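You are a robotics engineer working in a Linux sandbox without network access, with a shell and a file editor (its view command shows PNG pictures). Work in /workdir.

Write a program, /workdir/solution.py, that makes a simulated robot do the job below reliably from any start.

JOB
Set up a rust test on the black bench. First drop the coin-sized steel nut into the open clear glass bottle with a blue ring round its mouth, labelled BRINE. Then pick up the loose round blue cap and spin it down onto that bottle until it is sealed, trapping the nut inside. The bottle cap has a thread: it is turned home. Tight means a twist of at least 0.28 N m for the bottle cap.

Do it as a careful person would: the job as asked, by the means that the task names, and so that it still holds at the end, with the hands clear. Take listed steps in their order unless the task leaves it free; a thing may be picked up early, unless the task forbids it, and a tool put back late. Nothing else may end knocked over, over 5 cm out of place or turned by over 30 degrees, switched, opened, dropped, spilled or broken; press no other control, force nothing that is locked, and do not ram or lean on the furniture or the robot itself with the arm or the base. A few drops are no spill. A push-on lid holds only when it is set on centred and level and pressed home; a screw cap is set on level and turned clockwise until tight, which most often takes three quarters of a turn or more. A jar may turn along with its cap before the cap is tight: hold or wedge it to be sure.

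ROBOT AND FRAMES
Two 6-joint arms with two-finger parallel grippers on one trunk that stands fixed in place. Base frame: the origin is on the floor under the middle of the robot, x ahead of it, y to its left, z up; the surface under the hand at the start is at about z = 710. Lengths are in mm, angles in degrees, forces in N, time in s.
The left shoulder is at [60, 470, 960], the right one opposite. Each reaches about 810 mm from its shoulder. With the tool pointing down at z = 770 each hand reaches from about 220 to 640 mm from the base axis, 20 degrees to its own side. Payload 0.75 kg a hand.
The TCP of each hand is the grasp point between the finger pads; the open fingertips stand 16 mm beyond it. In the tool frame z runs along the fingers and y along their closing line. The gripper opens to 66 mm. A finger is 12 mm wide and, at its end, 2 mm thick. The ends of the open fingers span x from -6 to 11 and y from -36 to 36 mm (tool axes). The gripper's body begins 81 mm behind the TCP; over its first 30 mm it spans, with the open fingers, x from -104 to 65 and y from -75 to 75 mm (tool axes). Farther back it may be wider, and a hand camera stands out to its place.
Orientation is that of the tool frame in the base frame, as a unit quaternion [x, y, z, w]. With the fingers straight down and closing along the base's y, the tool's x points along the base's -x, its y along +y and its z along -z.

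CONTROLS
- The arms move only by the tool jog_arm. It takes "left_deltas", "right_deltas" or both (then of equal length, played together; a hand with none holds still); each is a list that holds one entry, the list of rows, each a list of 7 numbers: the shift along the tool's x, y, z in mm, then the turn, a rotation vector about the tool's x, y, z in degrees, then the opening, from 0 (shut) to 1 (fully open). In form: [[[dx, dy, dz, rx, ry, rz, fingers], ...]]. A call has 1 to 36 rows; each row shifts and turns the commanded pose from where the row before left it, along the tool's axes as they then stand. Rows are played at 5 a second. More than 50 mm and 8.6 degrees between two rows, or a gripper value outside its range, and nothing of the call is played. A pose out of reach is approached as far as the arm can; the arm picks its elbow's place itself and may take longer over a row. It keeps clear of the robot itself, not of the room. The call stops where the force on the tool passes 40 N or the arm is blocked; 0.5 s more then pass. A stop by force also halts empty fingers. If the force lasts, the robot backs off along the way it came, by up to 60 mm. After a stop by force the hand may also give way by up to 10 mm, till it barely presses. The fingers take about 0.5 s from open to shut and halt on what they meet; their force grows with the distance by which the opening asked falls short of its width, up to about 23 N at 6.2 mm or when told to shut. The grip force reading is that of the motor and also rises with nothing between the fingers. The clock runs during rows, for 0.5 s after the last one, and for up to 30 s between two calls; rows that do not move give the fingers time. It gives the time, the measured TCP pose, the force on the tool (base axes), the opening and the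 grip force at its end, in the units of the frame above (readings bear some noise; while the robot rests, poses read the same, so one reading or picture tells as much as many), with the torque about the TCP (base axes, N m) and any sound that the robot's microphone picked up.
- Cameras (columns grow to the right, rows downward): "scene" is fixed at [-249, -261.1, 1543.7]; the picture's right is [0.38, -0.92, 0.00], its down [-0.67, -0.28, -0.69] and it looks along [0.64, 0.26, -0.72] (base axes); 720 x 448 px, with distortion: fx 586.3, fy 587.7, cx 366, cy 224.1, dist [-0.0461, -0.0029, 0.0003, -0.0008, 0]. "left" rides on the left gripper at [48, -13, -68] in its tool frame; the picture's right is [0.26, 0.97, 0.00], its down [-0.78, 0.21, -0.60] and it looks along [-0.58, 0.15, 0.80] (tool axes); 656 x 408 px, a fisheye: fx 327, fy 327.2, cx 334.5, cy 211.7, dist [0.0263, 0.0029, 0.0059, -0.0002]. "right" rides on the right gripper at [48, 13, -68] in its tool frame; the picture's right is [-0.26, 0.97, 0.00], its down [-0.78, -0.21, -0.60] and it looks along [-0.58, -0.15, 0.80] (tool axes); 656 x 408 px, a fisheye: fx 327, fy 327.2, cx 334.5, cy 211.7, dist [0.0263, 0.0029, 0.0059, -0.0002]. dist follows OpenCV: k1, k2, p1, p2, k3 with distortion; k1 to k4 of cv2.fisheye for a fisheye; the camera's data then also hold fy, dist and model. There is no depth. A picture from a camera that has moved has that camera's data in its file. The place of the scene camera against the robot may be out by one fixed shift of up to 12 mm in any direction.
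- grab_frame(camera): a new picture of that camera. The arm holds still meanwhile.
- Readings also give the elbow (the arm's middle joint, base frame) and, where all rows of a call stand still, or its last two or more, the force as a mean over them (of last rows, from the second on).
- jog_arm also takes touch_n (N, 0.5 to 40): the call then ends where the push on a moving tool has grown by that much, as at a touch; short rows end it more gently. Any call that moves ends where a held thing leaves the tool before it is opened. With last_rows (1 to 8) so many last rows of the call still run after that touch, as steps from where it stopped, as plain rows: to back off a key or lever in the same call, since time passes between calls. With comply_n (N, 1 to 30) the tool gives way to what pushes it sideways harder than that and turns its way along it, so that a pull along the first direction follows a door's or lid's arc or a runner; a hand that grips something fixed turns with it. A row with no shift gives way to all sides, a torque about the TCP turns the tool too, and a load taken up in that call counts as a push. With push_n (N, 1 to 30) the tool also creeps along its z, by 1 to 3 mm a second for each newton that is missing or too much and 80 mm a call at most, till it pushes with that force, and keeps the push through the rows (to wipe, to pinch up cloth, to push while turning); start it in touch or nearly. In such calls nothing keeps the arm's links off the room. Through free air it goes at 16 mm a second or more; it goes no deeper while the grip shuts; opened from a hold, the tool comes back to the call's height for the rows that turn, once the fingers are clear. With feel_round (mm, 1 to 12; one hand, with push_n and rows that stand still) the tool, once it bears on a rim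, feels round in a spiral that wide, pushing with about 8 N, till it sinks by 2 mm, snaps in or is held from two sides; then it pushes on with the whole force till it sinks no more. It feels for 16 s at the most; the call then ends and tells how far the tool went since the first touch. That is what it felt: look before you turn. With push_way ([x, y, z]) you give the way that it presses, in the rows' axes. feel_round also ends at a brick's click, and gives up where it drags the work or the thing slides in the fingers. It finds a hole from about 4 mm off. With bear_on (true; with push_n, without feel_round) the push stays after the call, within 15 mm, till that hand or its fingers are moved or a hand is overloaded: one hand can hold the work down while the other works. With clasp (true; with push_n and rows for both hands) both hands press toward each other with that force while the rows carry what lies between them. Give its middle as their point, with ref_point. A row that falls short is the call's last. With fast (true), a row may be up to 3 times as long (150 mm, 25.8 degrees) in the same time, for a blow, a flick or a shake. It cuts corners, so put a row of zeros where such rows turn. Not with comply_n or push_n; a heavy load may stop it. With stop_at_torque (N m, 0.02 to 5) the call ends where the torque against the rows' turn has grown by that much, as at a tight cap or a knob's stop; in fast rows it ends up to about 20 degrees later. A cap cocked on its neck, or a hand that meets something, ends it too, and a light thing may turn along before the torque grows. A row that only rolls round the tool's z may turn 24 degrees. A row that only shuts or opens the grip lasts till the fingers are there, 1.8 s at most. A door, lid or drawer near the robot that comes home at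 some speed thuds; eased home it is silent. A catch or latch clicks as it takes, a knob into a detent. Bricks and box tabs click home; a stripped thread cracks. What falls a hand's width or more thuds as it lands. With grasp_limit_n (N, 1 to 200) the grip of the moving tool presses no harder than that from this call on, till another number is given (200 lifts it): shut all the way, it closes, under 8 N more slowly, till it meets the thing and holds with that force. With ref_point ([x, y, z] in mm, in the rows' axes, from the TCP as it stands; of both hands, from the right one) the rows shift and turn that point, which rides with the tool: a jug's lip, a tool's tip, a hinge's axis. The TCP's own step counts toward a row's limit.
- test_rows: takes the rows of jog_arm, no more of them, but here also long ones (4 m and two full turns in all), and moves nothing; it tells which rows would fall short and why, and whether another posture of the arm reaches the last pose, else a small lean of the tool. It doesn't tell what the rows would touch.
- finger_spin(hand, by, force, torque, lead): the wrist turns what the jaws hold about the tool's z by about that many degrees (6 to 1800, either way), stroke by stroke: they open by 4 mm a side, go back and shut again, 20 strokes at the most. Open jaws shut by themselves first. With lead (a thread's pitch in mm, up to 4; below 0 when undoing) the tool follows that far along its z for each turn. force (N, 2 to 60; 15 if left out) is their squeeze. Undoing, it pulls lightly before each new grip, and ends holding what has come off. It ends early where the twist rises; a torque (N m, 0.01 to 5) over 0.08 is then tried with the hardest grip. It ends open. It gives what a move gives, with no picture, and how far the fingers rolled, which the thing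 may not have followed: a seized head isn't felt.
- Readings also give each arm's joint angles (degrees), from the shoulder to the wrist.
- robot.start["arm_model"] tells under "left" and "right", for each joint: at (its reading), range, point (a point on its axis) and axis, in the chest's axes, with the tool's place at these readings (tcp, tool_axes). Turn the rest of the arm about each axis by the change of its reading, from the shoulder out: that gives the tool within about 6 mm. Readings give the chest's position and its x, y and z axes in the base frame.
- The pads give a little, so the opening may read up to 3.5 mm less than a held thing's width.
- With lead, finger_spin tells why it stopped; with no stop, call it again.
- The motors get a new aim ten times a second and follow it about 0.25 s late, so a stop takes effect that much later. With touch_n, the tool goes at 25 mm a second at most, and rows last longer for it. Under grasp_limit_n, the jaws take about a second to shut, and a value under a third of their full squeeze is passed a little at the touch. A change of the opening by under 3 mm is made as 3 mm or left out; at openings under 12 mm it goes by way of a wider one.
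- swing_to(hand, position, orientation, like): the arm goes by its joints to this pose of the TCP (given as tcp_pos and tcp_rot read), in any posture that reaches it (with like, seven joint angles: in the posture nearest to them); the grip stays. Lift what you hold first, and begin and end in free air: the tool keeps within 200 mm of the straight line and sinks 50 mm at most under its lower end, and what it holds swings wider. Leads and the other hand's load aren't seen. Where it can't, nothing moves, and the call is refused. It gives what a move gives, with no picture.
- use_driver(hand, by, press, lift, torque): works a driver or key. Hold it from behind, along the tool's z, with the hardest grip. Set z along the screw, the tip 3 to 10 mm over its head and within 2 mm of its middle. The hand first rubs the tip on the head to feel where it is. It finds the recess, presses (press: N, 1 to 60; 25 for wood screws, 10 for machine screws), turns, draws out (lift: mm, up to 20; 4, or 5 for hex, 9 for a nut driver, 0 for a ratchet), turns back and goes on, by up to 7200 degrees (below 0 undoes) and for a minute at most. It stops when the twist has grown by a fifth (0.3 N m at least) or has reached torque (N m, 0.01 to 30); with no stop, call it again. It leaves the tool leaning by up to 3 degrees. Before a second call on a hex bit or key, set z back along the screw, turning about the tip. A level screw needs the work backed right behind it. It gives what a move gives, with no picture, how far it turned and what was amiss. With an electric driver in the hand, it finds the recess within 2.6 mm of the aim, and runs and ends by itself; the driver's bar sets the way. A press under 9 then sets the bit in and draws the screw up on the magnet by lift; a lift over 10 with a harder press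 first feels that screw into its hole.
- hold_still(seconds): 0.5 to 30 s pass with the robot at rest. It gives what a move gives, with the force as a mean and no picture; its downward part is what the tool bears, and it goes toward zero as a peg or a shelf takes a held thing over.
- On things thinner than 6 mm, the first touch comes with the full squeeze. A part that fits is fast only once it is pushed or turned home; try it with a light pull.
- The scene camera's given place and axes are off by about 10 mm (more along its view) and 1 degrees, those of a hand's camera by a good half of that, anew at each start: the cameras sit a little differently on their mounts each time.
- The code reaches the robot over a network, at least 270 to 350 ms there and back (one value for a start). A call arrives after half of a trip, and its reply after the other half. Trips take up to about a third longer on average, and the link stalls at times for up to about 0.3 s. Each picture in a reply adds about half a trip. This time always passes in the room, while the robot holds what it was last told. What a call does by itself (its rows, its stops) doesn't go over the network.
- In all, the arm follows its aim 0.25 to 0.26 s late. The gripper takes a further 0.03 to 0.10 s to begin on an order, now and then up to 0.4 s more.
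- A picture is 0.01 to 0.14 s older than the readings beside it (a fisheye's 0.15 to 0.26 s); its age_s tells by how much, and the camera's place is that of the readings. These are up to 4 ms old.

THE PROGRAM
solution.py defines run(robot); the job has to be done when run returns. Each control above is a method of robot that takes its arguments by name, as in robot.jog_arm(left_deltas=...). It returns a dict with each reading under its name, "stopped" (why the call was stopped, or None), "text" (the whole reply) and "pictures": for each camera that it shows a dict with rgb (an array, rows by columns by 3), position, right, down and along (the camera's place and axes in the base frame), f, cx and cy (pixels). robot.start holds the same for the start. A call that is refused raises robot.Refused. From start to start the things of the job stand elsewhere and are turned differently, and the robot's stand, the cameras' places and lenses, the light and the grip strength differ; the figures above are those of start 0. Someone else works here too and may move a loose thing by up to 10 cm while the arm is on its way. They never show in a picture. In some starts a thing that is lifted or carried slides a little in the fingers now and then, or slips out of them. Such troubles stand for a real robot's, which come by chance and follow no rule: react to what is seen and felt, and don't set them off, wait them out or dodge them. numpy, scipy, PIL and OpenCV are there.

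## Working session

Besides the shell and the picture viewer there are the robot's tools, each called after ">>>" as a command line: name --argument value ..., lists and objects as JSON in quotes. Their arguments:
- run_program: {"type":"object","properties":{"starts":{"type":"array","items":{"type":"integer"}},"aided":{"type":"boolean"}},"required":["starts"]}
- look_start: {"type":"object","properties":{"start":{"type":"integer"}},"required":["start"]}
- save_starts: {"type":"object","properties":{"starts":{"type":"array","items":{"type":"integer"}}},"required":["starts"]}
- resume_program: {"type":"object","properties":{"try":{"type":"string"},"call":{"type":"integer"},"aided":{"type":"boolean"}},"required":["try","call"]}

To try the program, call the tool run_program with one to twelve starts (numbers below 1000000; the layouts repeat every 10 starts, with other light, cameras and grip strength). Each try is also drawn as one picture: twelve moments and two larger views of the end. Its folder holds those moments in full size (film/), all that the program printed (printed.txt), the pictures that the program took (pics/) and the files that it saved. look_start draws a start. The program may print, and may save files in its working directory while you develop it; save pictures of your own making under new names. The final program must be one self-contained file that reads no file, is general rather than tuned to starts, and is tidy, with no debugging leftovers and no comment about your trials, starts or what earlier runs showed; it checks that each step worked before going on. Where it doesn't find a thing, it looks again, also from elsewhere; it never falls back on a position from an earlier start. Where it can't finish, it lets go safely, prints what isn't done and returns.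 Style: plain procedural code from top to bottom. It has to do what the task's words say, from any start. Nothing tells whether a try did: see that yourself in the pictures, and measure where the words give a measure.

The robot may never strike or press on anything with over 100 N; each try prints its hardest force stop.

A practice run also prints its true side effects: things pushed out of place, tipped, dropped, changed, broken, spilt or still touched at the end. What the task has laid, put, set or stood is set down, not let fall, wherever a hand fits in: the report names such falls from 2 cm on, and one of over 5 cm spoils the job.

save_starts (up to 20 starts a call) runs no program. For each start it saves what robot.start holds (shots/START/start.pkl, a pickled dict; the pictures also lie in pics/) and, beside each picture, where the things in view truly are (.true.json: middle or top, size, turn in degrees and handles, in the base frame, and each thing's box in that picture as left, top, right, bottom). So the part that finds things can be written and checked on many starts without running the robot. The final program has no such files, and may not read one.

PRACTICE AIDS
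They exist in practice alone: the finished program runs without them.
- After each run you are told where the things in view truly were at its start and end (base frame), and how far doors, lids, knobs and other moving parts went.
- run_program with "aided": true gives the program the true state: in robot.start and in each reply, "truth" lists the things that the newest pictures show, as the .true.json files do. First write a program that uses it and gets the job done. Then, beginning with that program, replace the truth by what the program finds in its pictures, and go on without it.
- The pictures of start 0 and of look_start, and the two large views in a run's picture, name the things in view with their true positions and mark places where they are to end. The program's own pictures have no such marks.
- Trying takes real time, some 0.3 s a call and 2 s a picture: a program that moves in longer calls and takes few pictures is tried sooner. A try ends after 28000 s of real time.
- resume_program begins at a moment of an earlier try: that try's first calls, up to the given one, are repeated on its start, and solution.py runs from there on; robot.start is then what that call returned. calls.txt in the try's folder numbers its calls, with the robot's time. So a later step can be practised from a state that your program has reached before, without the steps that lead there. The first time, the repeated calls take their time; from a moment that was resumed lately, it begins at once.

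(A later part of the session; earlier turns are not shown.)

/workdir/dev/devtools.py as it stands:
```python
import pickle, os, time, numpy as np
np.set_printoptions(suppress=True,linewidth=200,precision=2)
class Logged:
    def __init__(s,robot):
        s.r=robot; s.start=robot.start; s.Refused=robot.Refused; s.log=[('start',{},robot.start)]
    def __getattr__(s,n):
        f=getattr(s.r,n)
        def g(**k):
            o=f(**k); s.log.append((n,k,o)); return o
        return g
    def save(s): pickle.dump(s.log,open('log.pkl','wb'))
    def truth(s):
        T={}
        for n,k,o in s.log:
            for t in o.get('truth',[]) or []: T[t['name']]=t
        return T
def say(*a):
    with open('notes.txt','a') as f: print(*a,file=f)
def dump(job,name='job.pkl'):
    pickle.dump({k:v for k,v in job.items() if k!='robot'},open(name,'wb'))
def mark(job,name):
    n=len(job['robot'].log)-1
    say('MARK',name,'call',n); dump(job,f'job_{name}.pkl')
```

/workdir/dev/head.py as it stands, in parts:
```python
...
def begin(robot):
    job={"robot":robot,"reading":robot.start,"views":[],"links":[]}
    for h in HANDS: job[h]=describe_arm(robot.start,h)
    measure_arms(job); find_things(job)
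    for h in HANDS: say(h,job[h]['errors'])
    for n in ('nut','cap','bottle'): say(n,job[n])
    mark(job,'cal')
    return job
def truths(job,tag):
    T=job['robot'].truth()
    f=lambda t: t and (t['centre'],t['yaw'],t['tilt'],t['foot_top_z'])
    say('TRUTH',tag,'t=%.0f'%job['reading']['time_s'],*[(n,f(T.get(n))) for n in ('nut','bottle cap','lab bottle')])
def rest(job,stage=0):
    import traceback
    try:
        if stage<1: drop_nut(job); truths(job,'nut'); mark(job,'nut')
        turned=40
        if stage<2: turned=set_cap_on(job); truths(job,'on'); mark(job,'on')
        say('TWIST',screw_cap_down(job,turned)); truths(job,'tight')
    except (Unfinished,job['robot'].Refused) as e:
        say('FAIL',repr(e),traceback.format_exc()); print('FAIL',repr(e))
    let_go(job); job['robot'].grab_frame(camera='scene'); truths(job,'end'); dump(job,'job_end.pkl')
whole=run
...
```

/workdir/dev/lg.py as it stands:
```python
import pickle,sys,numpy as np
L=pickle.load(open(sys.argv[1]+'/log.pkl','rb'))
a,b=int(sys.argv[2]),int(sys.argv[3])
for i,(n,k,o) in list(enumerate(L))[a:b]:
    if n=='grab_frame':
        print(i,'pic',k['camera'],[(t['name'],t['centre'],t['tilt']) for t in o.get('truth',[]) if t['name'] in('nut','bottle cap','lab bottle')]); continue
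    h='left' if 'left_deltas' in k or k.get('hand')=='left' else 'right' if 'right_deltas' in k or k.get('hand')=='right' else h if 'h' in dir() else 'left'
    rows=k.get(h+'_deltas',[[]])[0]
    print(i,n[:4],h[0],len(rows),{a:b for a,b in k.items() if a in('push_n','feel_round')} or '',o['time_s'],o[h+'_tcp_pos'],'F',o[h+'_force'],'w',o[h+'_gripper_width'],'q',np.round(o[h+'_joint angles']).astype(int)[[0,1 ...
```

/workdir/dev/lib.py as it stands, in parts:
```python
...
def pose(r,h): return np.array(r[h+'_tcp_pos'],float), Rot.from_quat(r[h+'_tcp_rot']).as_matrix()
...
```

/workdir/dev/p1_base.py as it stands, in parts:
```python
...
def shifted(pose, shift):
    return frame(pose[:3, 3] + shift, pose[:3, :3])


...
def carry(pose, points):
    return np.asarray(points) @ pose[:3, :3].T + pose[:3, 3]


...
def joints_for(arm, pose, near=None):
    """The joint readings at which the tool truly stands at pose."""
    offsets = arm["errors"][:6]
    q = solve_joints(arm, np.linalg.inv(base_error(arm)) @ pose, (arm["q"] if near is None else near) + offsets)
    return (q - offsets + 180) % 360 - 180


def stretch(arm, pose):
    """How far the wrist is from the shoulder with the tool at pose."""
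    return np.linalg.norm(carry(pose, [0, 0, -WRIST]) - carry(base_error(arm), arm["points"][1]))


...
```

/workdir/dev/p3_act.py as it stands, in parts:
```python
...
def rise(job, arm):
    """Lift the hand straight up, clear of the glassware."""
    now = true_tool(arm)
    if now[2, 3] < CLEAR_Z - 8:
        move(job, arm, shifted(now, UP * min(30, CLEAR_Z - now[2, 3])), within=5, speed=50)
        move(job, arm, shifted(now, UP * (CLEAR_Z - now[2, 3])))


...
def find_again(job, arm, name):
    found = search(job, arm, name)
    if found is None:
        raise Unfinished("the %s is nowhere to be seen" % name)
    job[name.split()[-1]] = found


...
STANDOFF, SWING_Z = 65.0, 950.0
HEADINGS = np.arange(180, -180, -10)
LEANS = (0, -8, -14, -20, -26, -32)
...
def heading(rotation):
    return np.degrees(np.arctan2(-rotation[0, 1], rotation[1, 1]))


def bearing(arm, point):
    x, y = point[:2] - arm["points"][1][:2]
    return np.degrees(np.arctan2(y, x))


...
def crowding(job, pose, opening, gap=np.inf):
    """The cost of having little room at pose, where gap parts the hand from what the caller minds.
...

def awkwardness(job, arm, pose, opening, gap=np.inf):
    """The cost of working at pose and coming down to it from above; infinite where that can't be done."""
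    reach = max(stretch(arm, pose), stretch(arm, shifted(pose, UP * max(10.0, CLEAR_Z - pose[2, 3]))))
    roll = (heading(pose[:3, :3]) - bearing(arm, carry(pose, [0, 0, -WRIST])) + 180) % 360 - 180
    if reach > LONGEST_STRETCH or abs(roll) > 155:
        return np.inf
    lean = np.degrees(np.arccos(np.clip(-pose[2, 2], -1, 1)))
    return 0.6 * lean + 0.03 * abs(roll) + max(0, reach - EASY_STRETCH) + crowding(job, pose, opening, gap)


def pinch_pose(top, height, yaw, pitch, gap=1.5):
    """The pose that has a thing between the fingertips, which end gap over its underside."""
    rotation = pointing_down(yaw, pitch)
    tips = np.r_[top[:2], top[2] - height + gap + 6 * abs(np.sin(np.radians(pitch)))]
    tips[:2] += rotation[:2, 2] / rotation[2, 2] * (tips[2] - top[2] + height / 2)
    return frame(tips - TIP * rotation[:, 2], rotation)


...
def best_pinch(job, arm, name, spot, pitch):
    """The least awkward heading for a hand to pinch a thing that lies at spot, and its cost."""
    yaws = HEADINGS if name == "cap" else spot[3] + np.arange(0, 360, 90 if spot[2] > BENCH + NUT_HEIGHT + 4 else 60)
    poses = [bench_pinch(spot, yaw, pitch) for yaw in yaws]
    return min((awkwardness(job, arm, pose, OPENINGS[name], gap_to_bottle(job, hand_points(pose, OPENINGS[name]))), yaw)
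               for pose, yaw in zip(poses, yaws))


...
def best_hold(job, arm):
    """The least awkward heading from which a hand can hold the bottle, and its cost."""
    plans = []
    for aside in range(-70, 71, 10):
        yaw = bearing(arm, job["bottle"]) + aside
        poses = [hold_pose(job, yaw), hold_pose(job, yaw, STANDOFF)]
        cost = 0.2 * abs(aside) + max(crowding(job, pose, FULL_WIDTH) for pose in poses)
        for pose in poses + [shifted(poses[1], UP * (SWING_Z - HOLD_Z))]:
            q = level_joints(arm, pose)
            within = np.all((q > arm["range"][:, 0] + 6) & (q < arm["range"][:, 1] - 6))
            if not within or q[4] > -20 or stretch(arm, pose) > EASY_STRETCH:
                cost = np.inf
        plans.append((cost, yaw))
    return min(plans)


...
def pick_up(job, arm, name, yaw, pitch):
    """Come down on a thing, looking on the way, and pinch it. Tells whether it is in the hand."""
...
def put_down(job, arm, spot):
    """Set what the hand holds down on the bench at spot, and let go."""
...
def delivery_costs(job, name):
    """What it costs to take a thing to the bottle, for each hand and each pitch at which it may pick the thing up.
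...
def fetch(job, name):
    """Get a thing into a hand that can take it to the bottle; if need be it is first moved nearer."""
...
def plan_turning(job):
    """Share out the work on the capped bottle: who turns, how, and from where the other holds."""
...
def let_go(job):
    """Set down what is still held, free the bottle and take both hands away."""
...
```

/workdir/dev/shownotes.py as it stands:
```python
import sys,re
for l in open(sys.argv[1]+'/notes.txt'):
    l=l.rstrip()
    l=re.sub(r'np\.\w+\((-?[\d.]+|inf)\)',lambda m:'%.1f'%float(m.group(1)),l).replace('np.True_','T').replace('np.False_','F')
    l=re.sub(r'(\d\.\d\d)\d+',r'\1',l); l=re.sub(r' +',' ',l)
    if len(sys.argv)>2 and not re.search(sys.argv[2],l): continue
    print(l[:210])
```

```bash
cd /workdir && python3 - <<'E'
p='dev/p3_act.py'; s=open(p).read()
old=s[s.index('def awkwardness'):s.index('def pinch_pose')]
new='''def in_range(arm, q):
    return np.all((q > arm["range"][:, 0] + MARGINS) & (q < arm["range"][:, 1] - MARGINS))


def awkwardness(job, arm, pose, opening, gap=np.inf):
    """The cost of working at pose and coming down to it from above; infinite where that can't be done."""
    above = shifted(pose, UP * max(10.0, CLEAR_Z - pose[2, 3]))
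    reach = max(stretch(arm, pose), stretch(arm, above))
    cost = np.inf if reach > LONGEST_STRETCH else crowding(job, pose, opening, gap)
    if cost == np.inf:
        return cost
    ahead = bearing(arm, carry(pose, [0, 0, -WRIST]))
    q = np.array([-arm["side"] * ahead, 30, 90, 0, 50, arm["side"] * (heading(pose[:3, :3]) - ahead)])
    for end in (above, pose):
        q = joints_for(arm, end, q)
        if not in_range(arm, q) or q[4] < LEAST_BEND:
            return np.inf
    lean = np.degrees(np.arccos(np.clip(-pose[2, 2], -1, 1)))
    return cost + 0.6 * lean + 0.03 * abs(q[5]) + max(0, reach - EASY_STRETCH)


'''
s=s.replace(old,new)
s=s.replace('''            within = np.all((q > arm["range"][:, 0] + 6) & (q < arm["range"][:, 1] - 6))
            if not within or q[4] > -20''','''            if not in_range(arm, q) or q[4] > -2 * LEAST_BEND''')
s=s.replace('''HEADINGS = np.arange''','''MARGINS = np.array([6, 4, 6, 45, 6, 18])     # degrees kept from the ends of each joint's range
LEAST_BEND = 10                              # a straighter wrist has to whirl round for small moves
HEADINGS = np.arange''')
open(p,'w').write(s)
E
cat > dev/t29.py <<'E'
exec(open('/workdir/dev/head.py').read())
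import sys,time
say=lambda *a: None
def plan(job,name,deliveries):
    detour=min(deliveries.values())+45; plans=[]
    for (hand,pitch),delivery in deliveries.items():
        cost,yaw=best_pinch(job,job[hand],name,job[name],pitch)
        plans.append((round(cost+min(delivery,detour)),hand,round(yaw),pitch,bool(delivery<=detour)) if cost<np.inf else (9999,))
    return min(plans)
for d in sys.argv[1:]:
    job=pickle.load(open(d+'/job_cal.pkl','rb')); t=time.time()
    print(d[-8:],plan(job,'nut',delivery_costs(job,'nut')),plan(job,'cap',delivery_costs(job,'cap')),[x if isinstance(x,str) else round(x) for x in plan_turning(job)],'%.1fs'%(time.time()-t))
E
python3 dev/t29.py runs/029_start{10,11,12,17,18,19} runs/025_start{13,14,15,16}
(python3 dev/t28.py runs/030_start35/job_cal.pkl 1 > /tmp/a1.txt & python3 dev/t28.py runs/029_start11/job_cal.pkl 2 > /tmp/a2.txt; wait); cat /tmp/a1.txt /tmp/a2.txt | cut -c1-200 | tail -40
```

```text
_start10 (0, 'right', 24, 0, True) (19, 'left', -80, -14, True) ['right', -160, 0, 280, -99] 3.2s
_start11 (0, 'right', 51, 0, True) (1, 'left', -60, 0, True) ['left', 70, 0, 280, 106] 3.5s
_start12 (26, 'right', 199, 24, True) (26, 'right', 70, -20, True) ['right', -170, 0, 280, -96] 3.2s
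_start17 (16, 'right', 286, 24, True) (34, 'right', 80, -26, True) ['right', -170, 0, 280, -72] 2.9s
_start18 (5, 'right', 53, 0, True) (1, 'left', -50, 0, True) ['left', 80, 0, 280, 89] 3.4s
_start19 (8, 'right', -3, 12, True) (44, 'left', -120, -32, True) ['right', -170, 0, 280, -68] 2.7s
_start13 (23, 'right', 28, 12, True) (5, 'left', -80, 0, True) ['left', 90, 0, 280, 56] 2.6s
_start14 (15, 'right', 195, 12, True) (8, 'left', 50, 0, True) ['right', -160, 0, 280, -93] 3.0s
_start15 (33, 'right', 185, 24, True) (30, 'left', -80, -20, True) ['right', 110, -26, 80, -53] 2.2s
_start16 (23, 'right', 143, 12, True) (19, 'left', -70, -14, True) ['left', -20, -14, 80, 63] 2.2s
Counter()
Counter()
```

```bash
cd /workdir && cat > solution.py <<'E'
exec(open('/workdir/dev/head.py').read())
SPOTS={('nut',412,-125):[(425,-68),(445,-160),(385,-50)],('nut',427,-74):[(455,-85),(470,-125),(345,-30)],('cap',350,70):[(280,60),(385,-15),(262,90)],('cap',350,120):[(275,140),(368,60),(440,100)],('cap',300,70):[(220,80),(285,-5)]}
def run(robot):
    robot=Logged(robot)
    try:
        job=begin(robot)
        home=min(SPOTS,key=lambda k:np.linalg.norm(job[k[0]][:2]-k[1:])); name=home[0]; tn={'nut':'nut','cap':'bottle cap'}[name]
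        T=robot.truth(); off=job[name][:2]-T[tn]['centre'][:2]; z=job[name][2]
        for n,xy in enumerate(SPOTS[home]):
            spot=np.r_[xy+off,z,17*n]
            c,hand,pitch=min((best_pinch(job,job[h],name,spot,p)[0]+best_pinch(job,job[h],name,job[name],p)[0],h,p) for h in HANDS for p in (0,12,-12,24,-24,36,48))
            say('SPOT',xy,c,hand,pitch)
            if c==np.inf: continue
            arm=job[hand]
            for k in range(3):
                if pick_up(job,arm,name,best_pinch(job,arm,name,job[name],pitch)[1],pitch): break
            else: say('no pick'); continue
            put_down(job,arm,spot); find_again(job,arm,name); truths(job,'put')
            if n==len(SPOTS[home])-1: break
            arm=fetch(job,name); rise(job,arm)
            put_down(job,arm,np.r_[home[1:]+off,z,0]); find_again(job,arm,name); truths(job,'back')
        (drop_nut if name=='nut' else set_cap_on)(job); truths(job,name)
    except Unfinished as e: say('FAIL',e,__import__('traceback').format_exc()); truths(job,'fail')
    finally: robot.save(); let_go(job); dump(job,'job_end.pkl'); robot.save()
E
```

```text
(no output)
```

>>> run_program --starts '[35,44,32,26,30]' --aided true

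```text
start 35: the program ran to its end; ended at 777 s after 357 calls; force stops 0; side effects: none; picture: runs/031_start35/film.png
truly, at the start (base frame, mm): nut middle [412.0, -125.0, 714.0], turned -175.0 degrees; lab bottle middle [430.0, -10.0, 780.0], turned 106.0 degrees; conical flask middle [530.0, -20.0, 782.0], turned -90.0 degrees; petri dish middle [500.0, -140.0, 717.0], turned -90.0 degrees; bottle cap middle [300.0, 170.0, 718.0], turned -90.0 degrees; pad of report forms middle [490.0, -290.0, 714.0], turned -85.0 degrees; marker pen middle [471.0, 197.0, 719.0], turned -176.0 degrees; marker cap middle [476.0, 146.0, 718.0], turned -176.0 degrees; stirrer plate heat dial middle [573.0, 195.0, 760.0], turned to 270.0 degrees (shut 270.0, open 0.0); stirrer plate stir dial middle [573.0, 105.0, 760.0], turned to 0.0 degrees (shut 0.0, open 180.0); lab balance tare button middle [641.0, -300.0, 771.0], slid to -0.0 (shut 0.0, open 2.0); measuring cylinder middle [700.0, -40.0, 835.0], turned -90.0 degrees
truly, at the end (base frame, mm): nut middle [446.0, 5.0, 718.0], turned -168.0 degrees; lab bottle middle [430.0, -10.0, 780.0], turned 107.0 degrees; bottle cap middle [300.0, 170.0, 718.0], turned -90.0 degrees; pad of report forms middle [490.0, -290.0, 714.0], turned -85.0 degrees; marker pen middle [471.0, 197.0, 719.0], turned -176.0 degrees; medium lab beaker middle [510.0, 410.0, 757.0], turned -80.0 degrees; marker cap middle [476.0, 146.0, 718.0], turned -176.0 degrees; small lab beaker middle [561.0, 321.0, 748.0], turned -120.0 degrees; petri dish middle [500.0, -140.0, 717.0], turned -90.0 degrees; stirrer plate heat dial middle [573.0, 195.0, 760.0], turned to 270.0 degrees (shut 270.0, open 0.0); first strip end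 middle [470.0, 504.0, 711.0], turned to 0.0 degrees (shut 0.0, open 90.0); lab balance tare button middle [641.0, -300.0, 771.0], slid to -0.0 (shut 0.0, open 2.0); blue bottle cap middle [660.0, 450.0, 878.0], turned -90.0 degrees; stirrer plate stir dial middle [573.0, 105.0, 760.0], turned to 0.0 degrees (shut 0.0, open 180.0); second strip end middle [501.0, 519.0, 711.0], turned to 0.0 degrees (shut 0.0, open 90.0); aluminium strip middle [470.0, 554.0, 711.0], turned -90.0 degrees
truly, parts that move: stirrer plate heat dial turns from 270 (shut) to 0 (open) degrees: 270 at the start, 270 to 270 on the way, 270 at the end; stirrer plate stir dial turns from 0 (shut) to 180 (open) degrees: 0 at the start, 0 to 0 on the way, 0 at the end; lab balance tare button slides from 0 (shut) to 2 (open) mm: -0 at the start, -0 to -0 on the way, -0 at the end; first strip end turns from 0 (shut) to 90 (open) degrees: 0 at the start, 0 to 0 on the way, 0 at the end; second strip end turns from 0 (shut) to 90 (open) degrees: 0 at the start, 0 to 0 on the way, 0 at the end; third strip end turns from 0 (shut) to 90 (open) degrees: 0 at the start, 0 to 0 on the way, 0 at the end; lab balance side door slides from 0 (shut) to 108 (open) mm: 0 at the start, 0 to 0 on the way, 0 at the end

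start 44: the program ran to its end; ended at 901 s after 382 calls; force stops 0; side effects: none; picture: runs/031_start44/film.png
truly, at the start (base frame, mm): nut middle [427.0, -74.0, 714.0], turned -165.0 degrees; lab bottle middle [291.0, -2.0, 780.0], turned 120.0 degrees; bottle cap middle [300.0, 120.0, 718.0], turned -90.0 degrees; marker pen middle [471.0, 147.0, 719.0], turned -176.0 degrees; marker cap middle [476.0, 96.0, 718.0], turned -176.0 degrees; stirrer plate heat dial middle [573.0, 145.0, 760.0], turned to 270.0 degrees (shut 270.0, open 0.0); stirrer plate stir dial middle [573.0, 55.0, 760.0], turned to 0.0 degrees (shut 0.0, open 180.0); conical flask middle [530.0, -70.0, 782.0], turned -90.0 degrees; small lab beaker middle [561.0, 271.0, 748.0], turned -120.0 degrees; medium lab beaker middle [510.0, 360.0, 757.0], turned -80.0 degrees
truly, at the end (base frame, mm): nut middle [280.0, 13.0, 722.0], turned -96.0 degrees; lab bottle middle [291.0, -2.0, 780.0], turned 120.0 degrees; medium lab beaker middle [510.0, 360.0, 757.0], turned -80.0 degrees; bottle cap middle [300.0, 120.0, 718.0], turned -90.0 degrees; pad of report forms middle [490.0, -340.0, 714.0], turned -85.0 degrees; marker pen middle [471.0, 147.0, 719.0], turned -176.0 degrees; small lab beaker middle [561.0, 271.0, 748.0], turned -120.0 degrees; petri dish middle [500.0, -190.0, 717.0], turned -90.0 degrees; marker cap middle [476.0, 96.0, 718.0], turned -176.0 degrees; stirrer plate heat dial middle [573.0, 145.0, 760.0], turned to 270.0 degrees (shut 270.0, open 0.0); conical flask middle [530.0, -70.0, 782.0], turned -90.0 degrees; lab balance tare button middle [641.0, -350.0, 771.0], slid to -0.0 (shut 0.0, open 2.0)
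truly, parts that move: stirrer plate heat dial turns from 270 (shut) to 0 (open) degrees: 270 at the start, 270 to 270 on the way, 270 at the end; stirrer plate stir dial turns from 0 (shut) to 180 (open) degrees: 0 at the start, 0 to 0 on the way, 0 at the end; first strip end turns from 0 (shut) to 90 (open) degrees: 0 at the start, 0 to 0 on the way, 0 at the end; second strip end turns from 0 (shut) to 90 (open) degrees: 0 at the start, 0 to 0 on the way, 0 at the end; third strip end turns from 0 (shut) to 90 (open) degrees: 0 at the start, 0 to 0 on the way, 0 at the end; fourth strip end turns from 0 (shut) to 90 (open) degrees: 0 at the start, 0 to 0 on the way, 0 at the end; lab balance tare button slides from 0 (shut) to 2 (open) mm: -0 at the start, -0 to -0 on the way, -0 at the end; lab balance side door slides from 0 (shut) to 108 (open) mm: 0 at the start, 0 to 0 on the way, 0 at the end

start 32: the program ran to its end; ended at 598 s after 262 calls; force stops 0; side effects: none; picture: runs/031_start32/film.png
truly, at the start (base frame, mm): nut middle [476.0, -195.0, 714.0], turned -100.0 degrees; lab bottle middle [323.0, -117.0, 780.0], turned 156.0 degrees; bottle cap middle [350.0, 70.0, 718.0], turned -90.0 degrees; marker cap middle [526.0, 46.0, 718.0], turned -176.0 degrees; marker pen middle [521.0, 97.0, 719.0], turned -176.0 degrees
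truly, at the end (base frame, mm): nut middle [476.0, -195.0, 714.0], turned -100.0 degrees; lab bottle middle [323.0, -117.0, 780.0], turned 156.0 degrees; medium lab beaker middle [560.0, 310.0, 757.0], turned -80.0 degrees; first strip end middle [520.0, 404.0, 711.0], turned to 0.0 degrees (shut 0.0, open 90.0); pad of report forms middle [540.0, -390.0, 714.0], turned -85.0 degrees; petri dish middle [550.0, -240.0, 717.0], turned -90.0 degrees; aluminium strip middle [520.0, 454.0, 711.0], turned -90.0 degrees; second strip end middle [551.0, 419.0, 711.0], turned to 0.0 degrees (shut 0.0, open 90.0); marker pen middle [521.0, 97.0, 719.0], turned -176.0 degrees; bottle cap middle [388.0, -18.0, 718.0], turned -171.0 degrees; small lab beaker middle [611.0, 221.0, 748.0], turned -120.0 degrees; conical flask middle [580.0, -120.0, 782.0], turned -90.0 degrees; aluminium strip middle [551.0, 469.0, 711.0], turned -90.0 degrees; third strip end middle [588.0, 407.0, 711.0], turned to 0.0 degrees (shut 0.0, open 90.0); blue bottle cap middle [710.0, 350.0, 878.0], turned -90.0 degrees; spent specimen piece middle [515.0, 525.0, 711.0], turned 180.0 degrees
truly, parts that move: first strip end turns from 0 (shut) to 90 (open) degrees: 0 at the start, 0 to 0 on the way, 0 at the end; second strip end turns from 0 (shut) to 90 (open) degrees: 0 at the start, 0 to 0 on the way, 0 at the end; third strip end turns from 0 (shut) to 90 (open) degrees: 0 at the start, 0 to 0 on the way, 0 at the end; fourth strip end turns from 0 (shut) to 90 (open) degrees: 0 at the start, 0 to 0 on the way, 0 at the end; stirrer plate heat dial turns from 270 (shut) to 0 (open) degrees: 270 at the start, 270 to 270 on the way, 270 at the end; stirrer plate stir dial turns from 0 (shut)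 to 180 (open) degrees: 0 at the start, 0 to 0 on the way, 0 at the end; lab balance tare button slides from 0 (shut) to 2 (open) mm: -0 at the start, -0 to -0 on the way, -0 at the end; green buffer plunger slides from 0 (shut) to 19 (open) mm: -0 at the start, -0 to -0 on the way, -0 at the end

start 26: the program ran to its end; ended at 750 s after 337 calls; force stops 0; side effects: none; picture: runs/031_start26/film.png
truly, at the start (base frame, mm): nut middle [450.0, -185.0, 714.0], turned 142.0 degrees; lab bottle middle [432.0, 16.0, 780.0], turned 75.0 degrees; bottle cap middle [350.0, 120.0, 718.0], turned -90.0 degrees; marker pen middle [521.0, 147.0, 719.0], turned -176.0 degrees; marker cap middle [526.0, 96.0, 718.0], turned -176.0 degrees; stirrer plate heat dial middle [623.0, 145.0, 760.0], turned to 270.0 degrees (shut 270.0, open 0.0); stirrer plate stir dial middle [623.0, 55.0, 760.0], turned to 0.0 degrees (shut 0.0, open 180.0); conical flask middle [580.0, -70.0, 782.0], turned -90.0 degrees; small lab beaker middle [611.0, 271.0, 748.0], turned -120.0 degrees; medium lab beaker middle [560.0, 360.0, 757.0], turned -80.0 degrees
truly, at the end (base frame, mm): nut middle [450.0, -185.0, 714.0], turned 142.0 degrees; lab bottle middle [432.0, 18.0, 780.0], turned 68.0 degrees; bottle cap middle [432.0, 18.0, 848.0], turned -32.0 degrees; medium lab beaker middle [560.0, 360.0, 757.0], turned -80.0 degrees; marker pen middle [521.0, 147.0, 719.0], turned -176.0 degrees; pad of report forms middle [540.0, -340.0, 714.0], turned -85.0 degrees; first strip end middle [520.0, 454.0, 711.0], turned to 0.0 degrees (shut 0.0, open 90.0); petri dish middle [550.0, -190.0, 717.0], turned -90.0 degrees; marker cap middle [526.0, 96.0,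 718.0], turned -176.0 degrees; second strip end middle [551.0, 469.0, 711.0], turned to 0.0 degrees (shut 0.0, open 90.0); stirrer plate heat dial middle [623.0, 145.0, 760.0], turned to 270.0 degrees (shut 270.0, open 0.0); conical flask middle [580.0, -70.0, 782.0], turned -90.0 degrees
truly, parts that move: stirrer plate heat dial turns from 270 (shut) to 0 (open) degrees: 270 at the start, 270 to 270 on the way, 270 at the end; stirrer plate stir dial turns from 0 (shut) to 180 (open) degrees: 0 at the start, 0 to 0 on the way, 0 at the end; first strip end turns from 0 (shut) to 90 (open) degrees: 0 at the start, 0 to 0 on the way, 0 at the end; second strip end turns from 0 (shut) to 90 (open) degrees: 0 at the start, 0 to 0 on the way, 0 at the end; third strip end turns from 0 (shut) to 90 (open) degrees: 0 at the start, 0 to 0 on the way, 0 at the end; fourth strip end turns from 0 (shut) to 90 (open) degrees: 0 at the start, 0 to 0 on the way, 0 at the end; lab balance tare button slides from 0 (shut) to 2 (open) mm: -0 at the start, -0 to -0 on the way, -0 at the end; lab balance side door slides from 0 (shut) to 108 (open) mm: 0 at the start, 0 to 0 on the way, 0 at the end

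start 30: the program ran to its end; ended at 624 s after 293 calls; force stops 0; side effects: none; picture: runs/031_start30/film.png
truly, at the start (base frame, mm): nut middle [319.0, -261.0, 714.0], turned -38.0 degrees; lab bottle middle [279.0, -83.0, 780.0], turned 129.0 degrees; bottle cap middle [300.0, 70.0, 718.0], turned -90.0 degrees; marker cap middle [476.0, 46.0, 718.0], turned -176.0 degrees; marker pen middle [471.0, 97.0, 719.0], turned -176.0 degrees; stirrer plate heat dial middle [573.0, 95.0, 760.0], turned to 270.0 degrees (shut 270.0, open 0.0); stirrer plate stir dial middle [573.0, 5.0, 760.0], turned to 0.0 degrees (shut 0.0, open 180.0); conical flask middle [530.0, -120.0, 782.0], turned -90.0 degrees; small lab beaker middle [561.0, 221.0, 748.0], turned -120.0 degrees; medium lab beaker middle [510.0, 310.0, 757.0], turned -80.0 degrees; blue bottle cap middle [660.0, 350.0, 878.0], turned -90.0 degrees
truly, at the end (base frame, mm): nut middle [319.0, -261.0, 714.0], turned -38.0 degrees; lab bottle middle [279.0, -82.0, 780.0], turned 129.0 degrees; bottle cap middle [279.0, -82.0, 848.0], turned 80.0 degrees; medium lab beaker middle [510.0, 310.0, 757.0], turned -80.0 degrees; first strip end middle [470.0, 404.0, 711.0], turned to 0.0 degrees (shut 0.0, open 90.0); pad of report forms middle [490.0, -390.0, 714.0], turned -85.0 degrees; petri dish middle [500.0, -240.0, 717.0], turned -90.0 degrees; small lab beaker middle [561.0, 221.0, 748.0], turned -120.0 degrees; second strip end middle [501.0, 419.0, 711.0], turned to 0.0 degrees (shut 0.0, open 90.0); marker pen middle [471.0, 97.0, 719.0], turned -176.0 degrees; conical flask middle [530.0, -120.0, 782.0], turned -90.0 degrees; third strip end middle [538.0, 407.0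, 711.0], turned to 0.0 degrees (shut 0.0, open 90.0); aluminium strip middle [501.0, 469.0, 711.0], turned -90.0 degrees; aluminium strip middle [538.0, 457.0, 711.0], turned -90.0 degrees; spent specimen piece middle [465.0, 525.0, 711.0], turned 180.0 degrees; stirrer plate heat dial middle [573.0, 95.0, 760.0], turned to 270.0 degrees (shut 270.0, open 0.0)
truly, parts that move: stirrer plate heat dial turns from 270 (shut) to 0 (open) degrees: 270 at the start, 270 to 270 on the way, 270 at the end; stirrer plate stir dial turns from 0 (shut) to 180 (open) degrees: 0 at the start, 0 to 0 on the way, 0 at the end; first strip end turns from 0 (shut) to 90 (open) degrees: 0 at the start, 0 to 0 on the way, 0 at the end; second strip end turns from 0 (shut) to 90 (open) degrees: 0 at the start, 0 to 0 on the way, 0 at the end; third strip end turns from 0 (shut) to 90 (open) degrees: 0 at the start, 0 to 0 on the way, 0 at the end; green buffer plunger slides from 0 (shut) to 19 (open) mm: -0 at the start, -0 to -0 on the way, -0 at the end; fourth strip end turns from 0 (shut) to 90 (open) degrees: 0 at the start, 0 to 0 on the way, 0 at the end; lab balance tare button slides from 0 (shut) to 2 (open) mm: -0 at the start, -0 to -0 on the way, -0 at the end
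```

```bash
cd /workdir; for s in 35 44 32 26 30; do echo == $s; python3 dev/shownotes.py runs/031_start$s 'SPOT|plan|grip|TRUTH|FAIL|BLOCK|no pick|sunken|File|inside' | sed -E "s/\('lab bottle.*//" | cut -c1-190; done
```

```text
== 35
SPOT (425, -68) 370.24 right 36
 gripped nut [ 401.61 -125.26 727.66] [ 400.76 -127.73 727.97] 15.2
TRUTH put t=282 ('nut', ([424.0, -67.0, 714.0], -61.0, 0, [710.0, 718.0])) ('bottle cap', ([300.0, 170.0, 718.0], -90.0, 0, [710.0, 726.0])) 
plan nut (339.3, 'right', 298.8, 36, T)
 gripped nut [429.53 -75.68 725.34] [428.29 -77.48 727.97] 15.2
TRUTH back t=373 ('nut', ([411.0, -127.0, 714.0], -179.0, 0, [710.0, 718.0])) ('bottle cap', ([300.0, 170.0, 718.0], -90.0, 0, [710.0, 726.0])) 
SPOT (445, -160) 93.44 right 36
 gripped nut [ 399.77 -128.85 727.73] [ 399.13 -129.12 727.97] 15.2
TRUTH put t=467 ('nut', ([443.0, -160.0, 714.0], -160.0, 0, [710.0, 718.0])) ('bottle cap', ([300.0, 170.0, 718.0], -90.0, 0, [710.0, 726.0])) 
plan nut (62.1, 'right', 198.0, 36, T)
 gripped nut [ 433.25 -164.24 726.34] [ 431.96 -165.55 727.97] 15.2
TRUTH back t=564 ('nut', ([409.0, -124.0, 714.0], 180.0, 0, [710.0, 718.0])) ('bottle cap', ([300.0, 170.0, 718.0], -90.0, 0, [710.0, 726.0])) 
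SPOT (385, -50) 77.76 right 36
 gripped nut [ 397.62 -125.5 725.7 ] [ 397.41 -126.08 727.97] 15.2
TRUTH put t=670 ('nut', ([382.0, -54.0, 714.0], -146.0, 0, [710.0, 718.0])) ('bottle cap', ([300.0, 170.0, 718.0], -90.0, 0, [710.0, 726.0])) 
plan nut (47.5, 'right', 209.8, 36, T)
 gripped nut [373.19 -59.78 725.7 ] [372.18 -60.77 727.97] 15.2
 sunken 0.75
TRUTH nut t=764 ('nut', ([446.0, 5.0, 718.0], -168.0, 180, [714.0, 722.0])) ('bottle cap', ([300.0, 170.0, 718.0], -90.0, 0, [710.0, 726.0])) 
== 44
SPOT (455, -85) 91.84 right 24
 gripped nut [429.15 -67.94 725.42] [428.36 -69.38 728.56] 15.4
TRUTH put t=302 ('nut', ([452.0, -88.0, 714.0], 178.0, 0, [710.0, 718.0])) ('bottle cap', ([300.0, 120.0, 718.0], -90.0, 0, [710.0, 726.0])) 
plan nut (38.2, 'right', 179.0, 24, T)
 gripped nut [453.95 -81.4 725.32] [452.92 -80.45 728.56] 15.4
TRUTH back t=409 ('nut', ([425.0, -74.0, 714.0], -122.0, 0, [710.0, 718.0])) ('bottle cap', ([300.0, 120.0, 718.0], -90.0, 0, [710.0, 726.0])) 
SPOT (470, -125) 108.10 right 36
 gripped nut [ 458.64 -110.42 724.48] [ 457.94 -110.6 727.97] 15.4
TRUTH put t=570 ('nut', ([469.0, -128.0, 714.0], -104.0, 0, [710.0, 718.0])) ('bottle cap', ([300.0, 120.0, 718.0], -90.0, 0, [710.0, 726.0])) 
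plan nut (63.7, 'right', 196.7, 36, T)
 gripped nut [ 467.92 -122.61 726.29] [ 467.14 -123.1 727.97] 15.4
TRUTH back t=673 ('nut', ([429.0, -72.0, 714.0], -61.0, 0, [710.0, 718.0])) ('bottle cap', ([300.0, 120.0, 718.0], -90.0, 0, [710.0, 726.0])) 
SPOT (345, -30) 297.67 right 36
 gripped nut [432.87 -73.56 726.58] [431.65 -74.31 727.97] 15.4
TRUTH put t=774 ('nut', ([343.0, -32.0, 714.0], 33.0, 0, [710.0, 718.0])) ('bottle cap', ([300.0, 120.0, 718.0], -90.0, 0, [710.0, 726.0])) 
plan nut (235.8, 'right', -26.2, 36, T)
 gripped nut [358.76 -30.72 725.03] [358.48 -31.17 727.97] 15.4
 sunken 0.40
 sunken 0.43
 sunken 0.39
TRUTH nut t=890 ('nut', ([280.0, 13.0, 722.0], -96.0, 90, [710.0, 734.0])) ('bottle cap', ([300.0, 120.0, 718.0], -90.0, 0, [710.0, 726.0])) 
== 32
SPOT (280, 60) 34.81 left 24
 gripped cap [356.92 73.36 728.32] [356.52 73.55 728.56] 40.2
TRUTH put t=278 ('nut', ([476.0, -195.0, 714.0], -100.0, 0, [710.0, 718.0])) ('bottle cap', ([278.0, 60.0, 718.0], -120.0, 0, [710.0, 726.0])) 
plan cap (64.9, 'right', 140.0, -32, T)
 gripped cap [286.12 56.32 728.11] [285.72 56.21 728.25] 40.2
TRUTH back t=368 ('nut', ([476.0, -195.0, 714.0], -100.0, 0, [710.0, 718.0])) ('bottle cap', ([347.0, 73.0, 718.0], -150.0, 0, [710.0, 726.0])) 
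SPOT (385, -15) 15.09 left -12
 gripped cap [347.9 74.1 728.63] [348.38 75.36 728.4 ] 39.9
TRUTH put t=464 ('nut', ([476.0, -195.0, 714.0], -100.0, 0, [710.0, 718.0])) ('bottle cap', ([390.0, -17.0, 718.0], -171.0, 0, [710.0, 726.0])) 
plan cap (29.0, 'right', 20.0, 0, T)
 gripped cap [392.85 -14.67 727.6 ] [392.72 -15.15 727.5 ] 40.5
FAIL the right arm was held up on its way Traceback (most recent call last):
 File "solution.py", line 21, in run
 File "p3_act", line 281, in put_down
 File "p3_act", line 43, in go_over
 File "p1_base", line 259, in move
TRUTH fail t=548 ('nut', ([476.0, -195.0, 714.0], -100.0, 0, [710.0, 718.0])) ('bottle cap', ([338.0, 47.0, 864.0], -4.0, 1, [856.0, 873.0])) 
== 26
SPOT (275, 140) 48.99 left 24
 gripped cap [347.34 124.93 728.28] [347.81 125. 728.56] 40.2
TRUTH put t=276 ('nut', ([450.0, -185.0, 714.0], 142.0, 0, [710.0, 718.0])) ('bottle cap', ([277.0, 140.0, 718.0], -129.0, 0, [710.0, 726.0])) 
plan cap (71.2, 'left', 180.0, -32, T)
 gripped cap [278.3 139.79 727.96] [277.9 141.64 728.25] 40.0
TRUTH back t=377 ('nut', ([450.0, -185.0, 714.0], 142.0, 0, [710.0, 718.0])) ('bottle cap', ([351.0, 119.0, 718.0], -49.0, 0, [710.0, 726.0])) 
SPOT (368, 60) 58.67 left -24
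 gripped cap [342.8 125.66 728.01] [343.15 125.98 728.56] 40.3
TRUTH put t=459 ('nut', ([450.0, -185.0, 714.0], 142.0, 0, [710.0, 718.0])) ('bottle cap', ([369.0, 61.0, 718.0], -58.0, 0, [710.0, 726.0])) 
plan cap (55.8, 'left', -90.0, -20, T)
 gripped cap [363.8 67.83 728.78] [363.74 68.1 728.59] 40.6
TRUTH back t=550 ('nut', ([450.0, -185.0, 714.0], 142.0, 0, [710.0, 718.0])) ('bottle cap', ([349.0, 120.0, 718.0], -48.0, 0, [710.0, 726.0])) 
SPOT (440, 100) 45.47 left -24
 gripped cap [344.02 127.4 728.03] [342.25 127.35 728.56] 40.3
TRUTH put t=630 ('nut', ([450.0, -185.0, 714.0], 142.0, 0, [710.0, 718.0])) ('bottle cap', ([443.0, 97.0, 718.0], -11.0, 0, [710.0, 726.0])) 
plan cap (50.5, 'left', -40.0, -26, T)
 gripped cap [432.34 102.56 728.18] [433.24 103.86 728.51] 40.3
 inside 0.97
TRUTH cap t=738 ('nut', ([450.0, -185.0, 714.0], 142.0, 0, [710.0, 718.0])) ('bottle cap', ([432.0, 18.0, 848.0], -32.0, 0, [840.0, 856.0])) 
== 30
SPOT (220, 80) 75.40 left 36
 gripped cap [292.51 82.1 727.6 ] [292.41 83. 727.97] 40.3
TRUTH put t=284 ('nut', ([319.0, -261.0, 714.0], -38.0, 0, [710.0, 718.0])) ('bottle cap', ([220.0, 80.0, 718.0], 160.0, 0, [710.0, 726.0])) 
plan cap (70.5, 'left', 180.0, -32, T)
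 gripped cap [221.58 84.12 728.41] [220.56 84.8 728.25] 39.9
TRUTH back t=366 ('nut', ([319.0, -261.0, 714.0], -38.0, 0, [710.0, 718.0])) ('bottle cap', ([298.0, 69.0, 718.0], -121.0, 0, [710.0, 726.0])) 
SPOT (285, -5) 51.73 left 24
 gripped cap [294.61 73.83 726.07] [295.41 72.56 728.56] 40.7
TRUTH put t=449 ('nut', ([319.0, -261.0, 714.0], -38.0, 0, [710.0, 718.0])) ('bottle cap', ([289.0, -5.0, 718.0], -1.0, 0, [710.0, 726.0])) 
plan cap (54.0, 'left', -150.0, -20, T)
 gripped cap [287.17 2.1 729.79] [287.01 3.23 728.59] 40.3
 inside 0.99
TRUTH cap t=611 ('nut', ([319.0, -261.0, 714.0], -38.0, 0, [710.0, 718.0])) ('bottle cap', ([279.0, -82.0, 848.0], 80.0, 0, [840.0, 856.0])) 
```

```bash
cd /workdir && python3 - <<'E'
exec(open('/workdir/dev/head.py').read())
job=pickle.load(open('runs/031_start32/job_cal.pkl','rb'))
print(best_pinch(job,job['right'],'cap',job['cap'],0), job['cap'])
E
python3 dev/lg.py runs/031_start32 232 248 | cut -c1-150
```

```text
(inf, np.int64(-170)) [353.18  70.6  726.     0.    -0.    20.99  14.09]
232 jog_ r 5  509.6 [392.5, -23.6, 737.0] F [-0.9, -2.3, 3.6] w 58.2 q [53, 60, 54, 2, 68, 32] 
233 jog_ r 7  511.8 [390.5, -26.2, 726.5] F [-8.8, -11.6, 6.2] w 58.2 q [53, 61, 54, 2, 68, 32] 
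234 jog_ r 3  513.2 [392.1, -24.2, 727.0] F [3.0, 4.9, -2.3] w 58.2 q [53, 61, 54, 2, 67, 32] 
235 jog_ r 3  514.6 [392.3, -24.1, 727.2] F [-4.8, -6.3, 0.0] w 58.2 q [53, 61, 54, 2, 67, 32] 
236 jog_ r 3  516.0 [392.4, -23.9, 727.4] F [-2.5, -4.8, -0.7] w 58.2 q [53, 61, 54, 2, 67, 32] 
237 jog_ r 3  517.4 [392.5, -23.7, 727.9] F [-5.8, -6.2, -1.3] w 58.2 q [53, 61, 54, 2, 67, 32] 
238 hold r 0  518.8 [392.6, -23.6, 728.2] F [-4.1, -6.1, -1.8] w 58.2 q [53, 61, 54, 2, 67, 32] 
239 pic right [('nut', [476.0, -195.0, 714.0], 0), ('lab bottle', [323.0, -117.0, 780.0], 0), ('bottle cap', [390.0, -17.0, 718.0], 0)]
240 jog_ r 4  521.9 [392.4, -23.4, 728.7] F [8.0, 10.0, 0.5] w 40.5 q [53, 61, 54, 2, 67, 32] 
241 jog_ r 8  524.3 [389.7, -26.8, 745.0] F [13.1, 18.6, -9.5] w 40.5 q [53, 59, 54, 2, 70, 32] 
242 jog_ r 8  527.1 [392.7, -24.1, 760.0] F [17.7, 21.0, -7.6] w 40.5 q [53, 57, 55, 2, 70, 32] 
243 jog_ r 15  530.9 [391.8, -22.9, 896.6] F [5.3, 5.6, -7.2] w 40.5 q [53, 48, 46, 2, 88, 32] 
244 jog_ r 27  537.2 [367.2, 28.7, 912.2] F [-4.5, -6.8, 1.9] w 40.5 q [58, 63, 14, 2, 103, -72] 
245 jog_ r 16  541.3 [340.8, 38.1, 868.2] F [2.1, 1.5, -5.9] w 40.5 q [60, 63, 23, 2, 98, -131] 
246 jog_ r 27  547.5 [341.2, 39.4, 874.5] F [-12.5, -20.7, -2.1] w 40.5 q [60, 63, 21, 2, 99, -127] 
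247 jog_ l 4  549.3 [296.0, 299.9, 1012.8] F [1.5, -0.7, 0.4] w 65.7 q [34, -13, 113, 2, 79, 32] 
```

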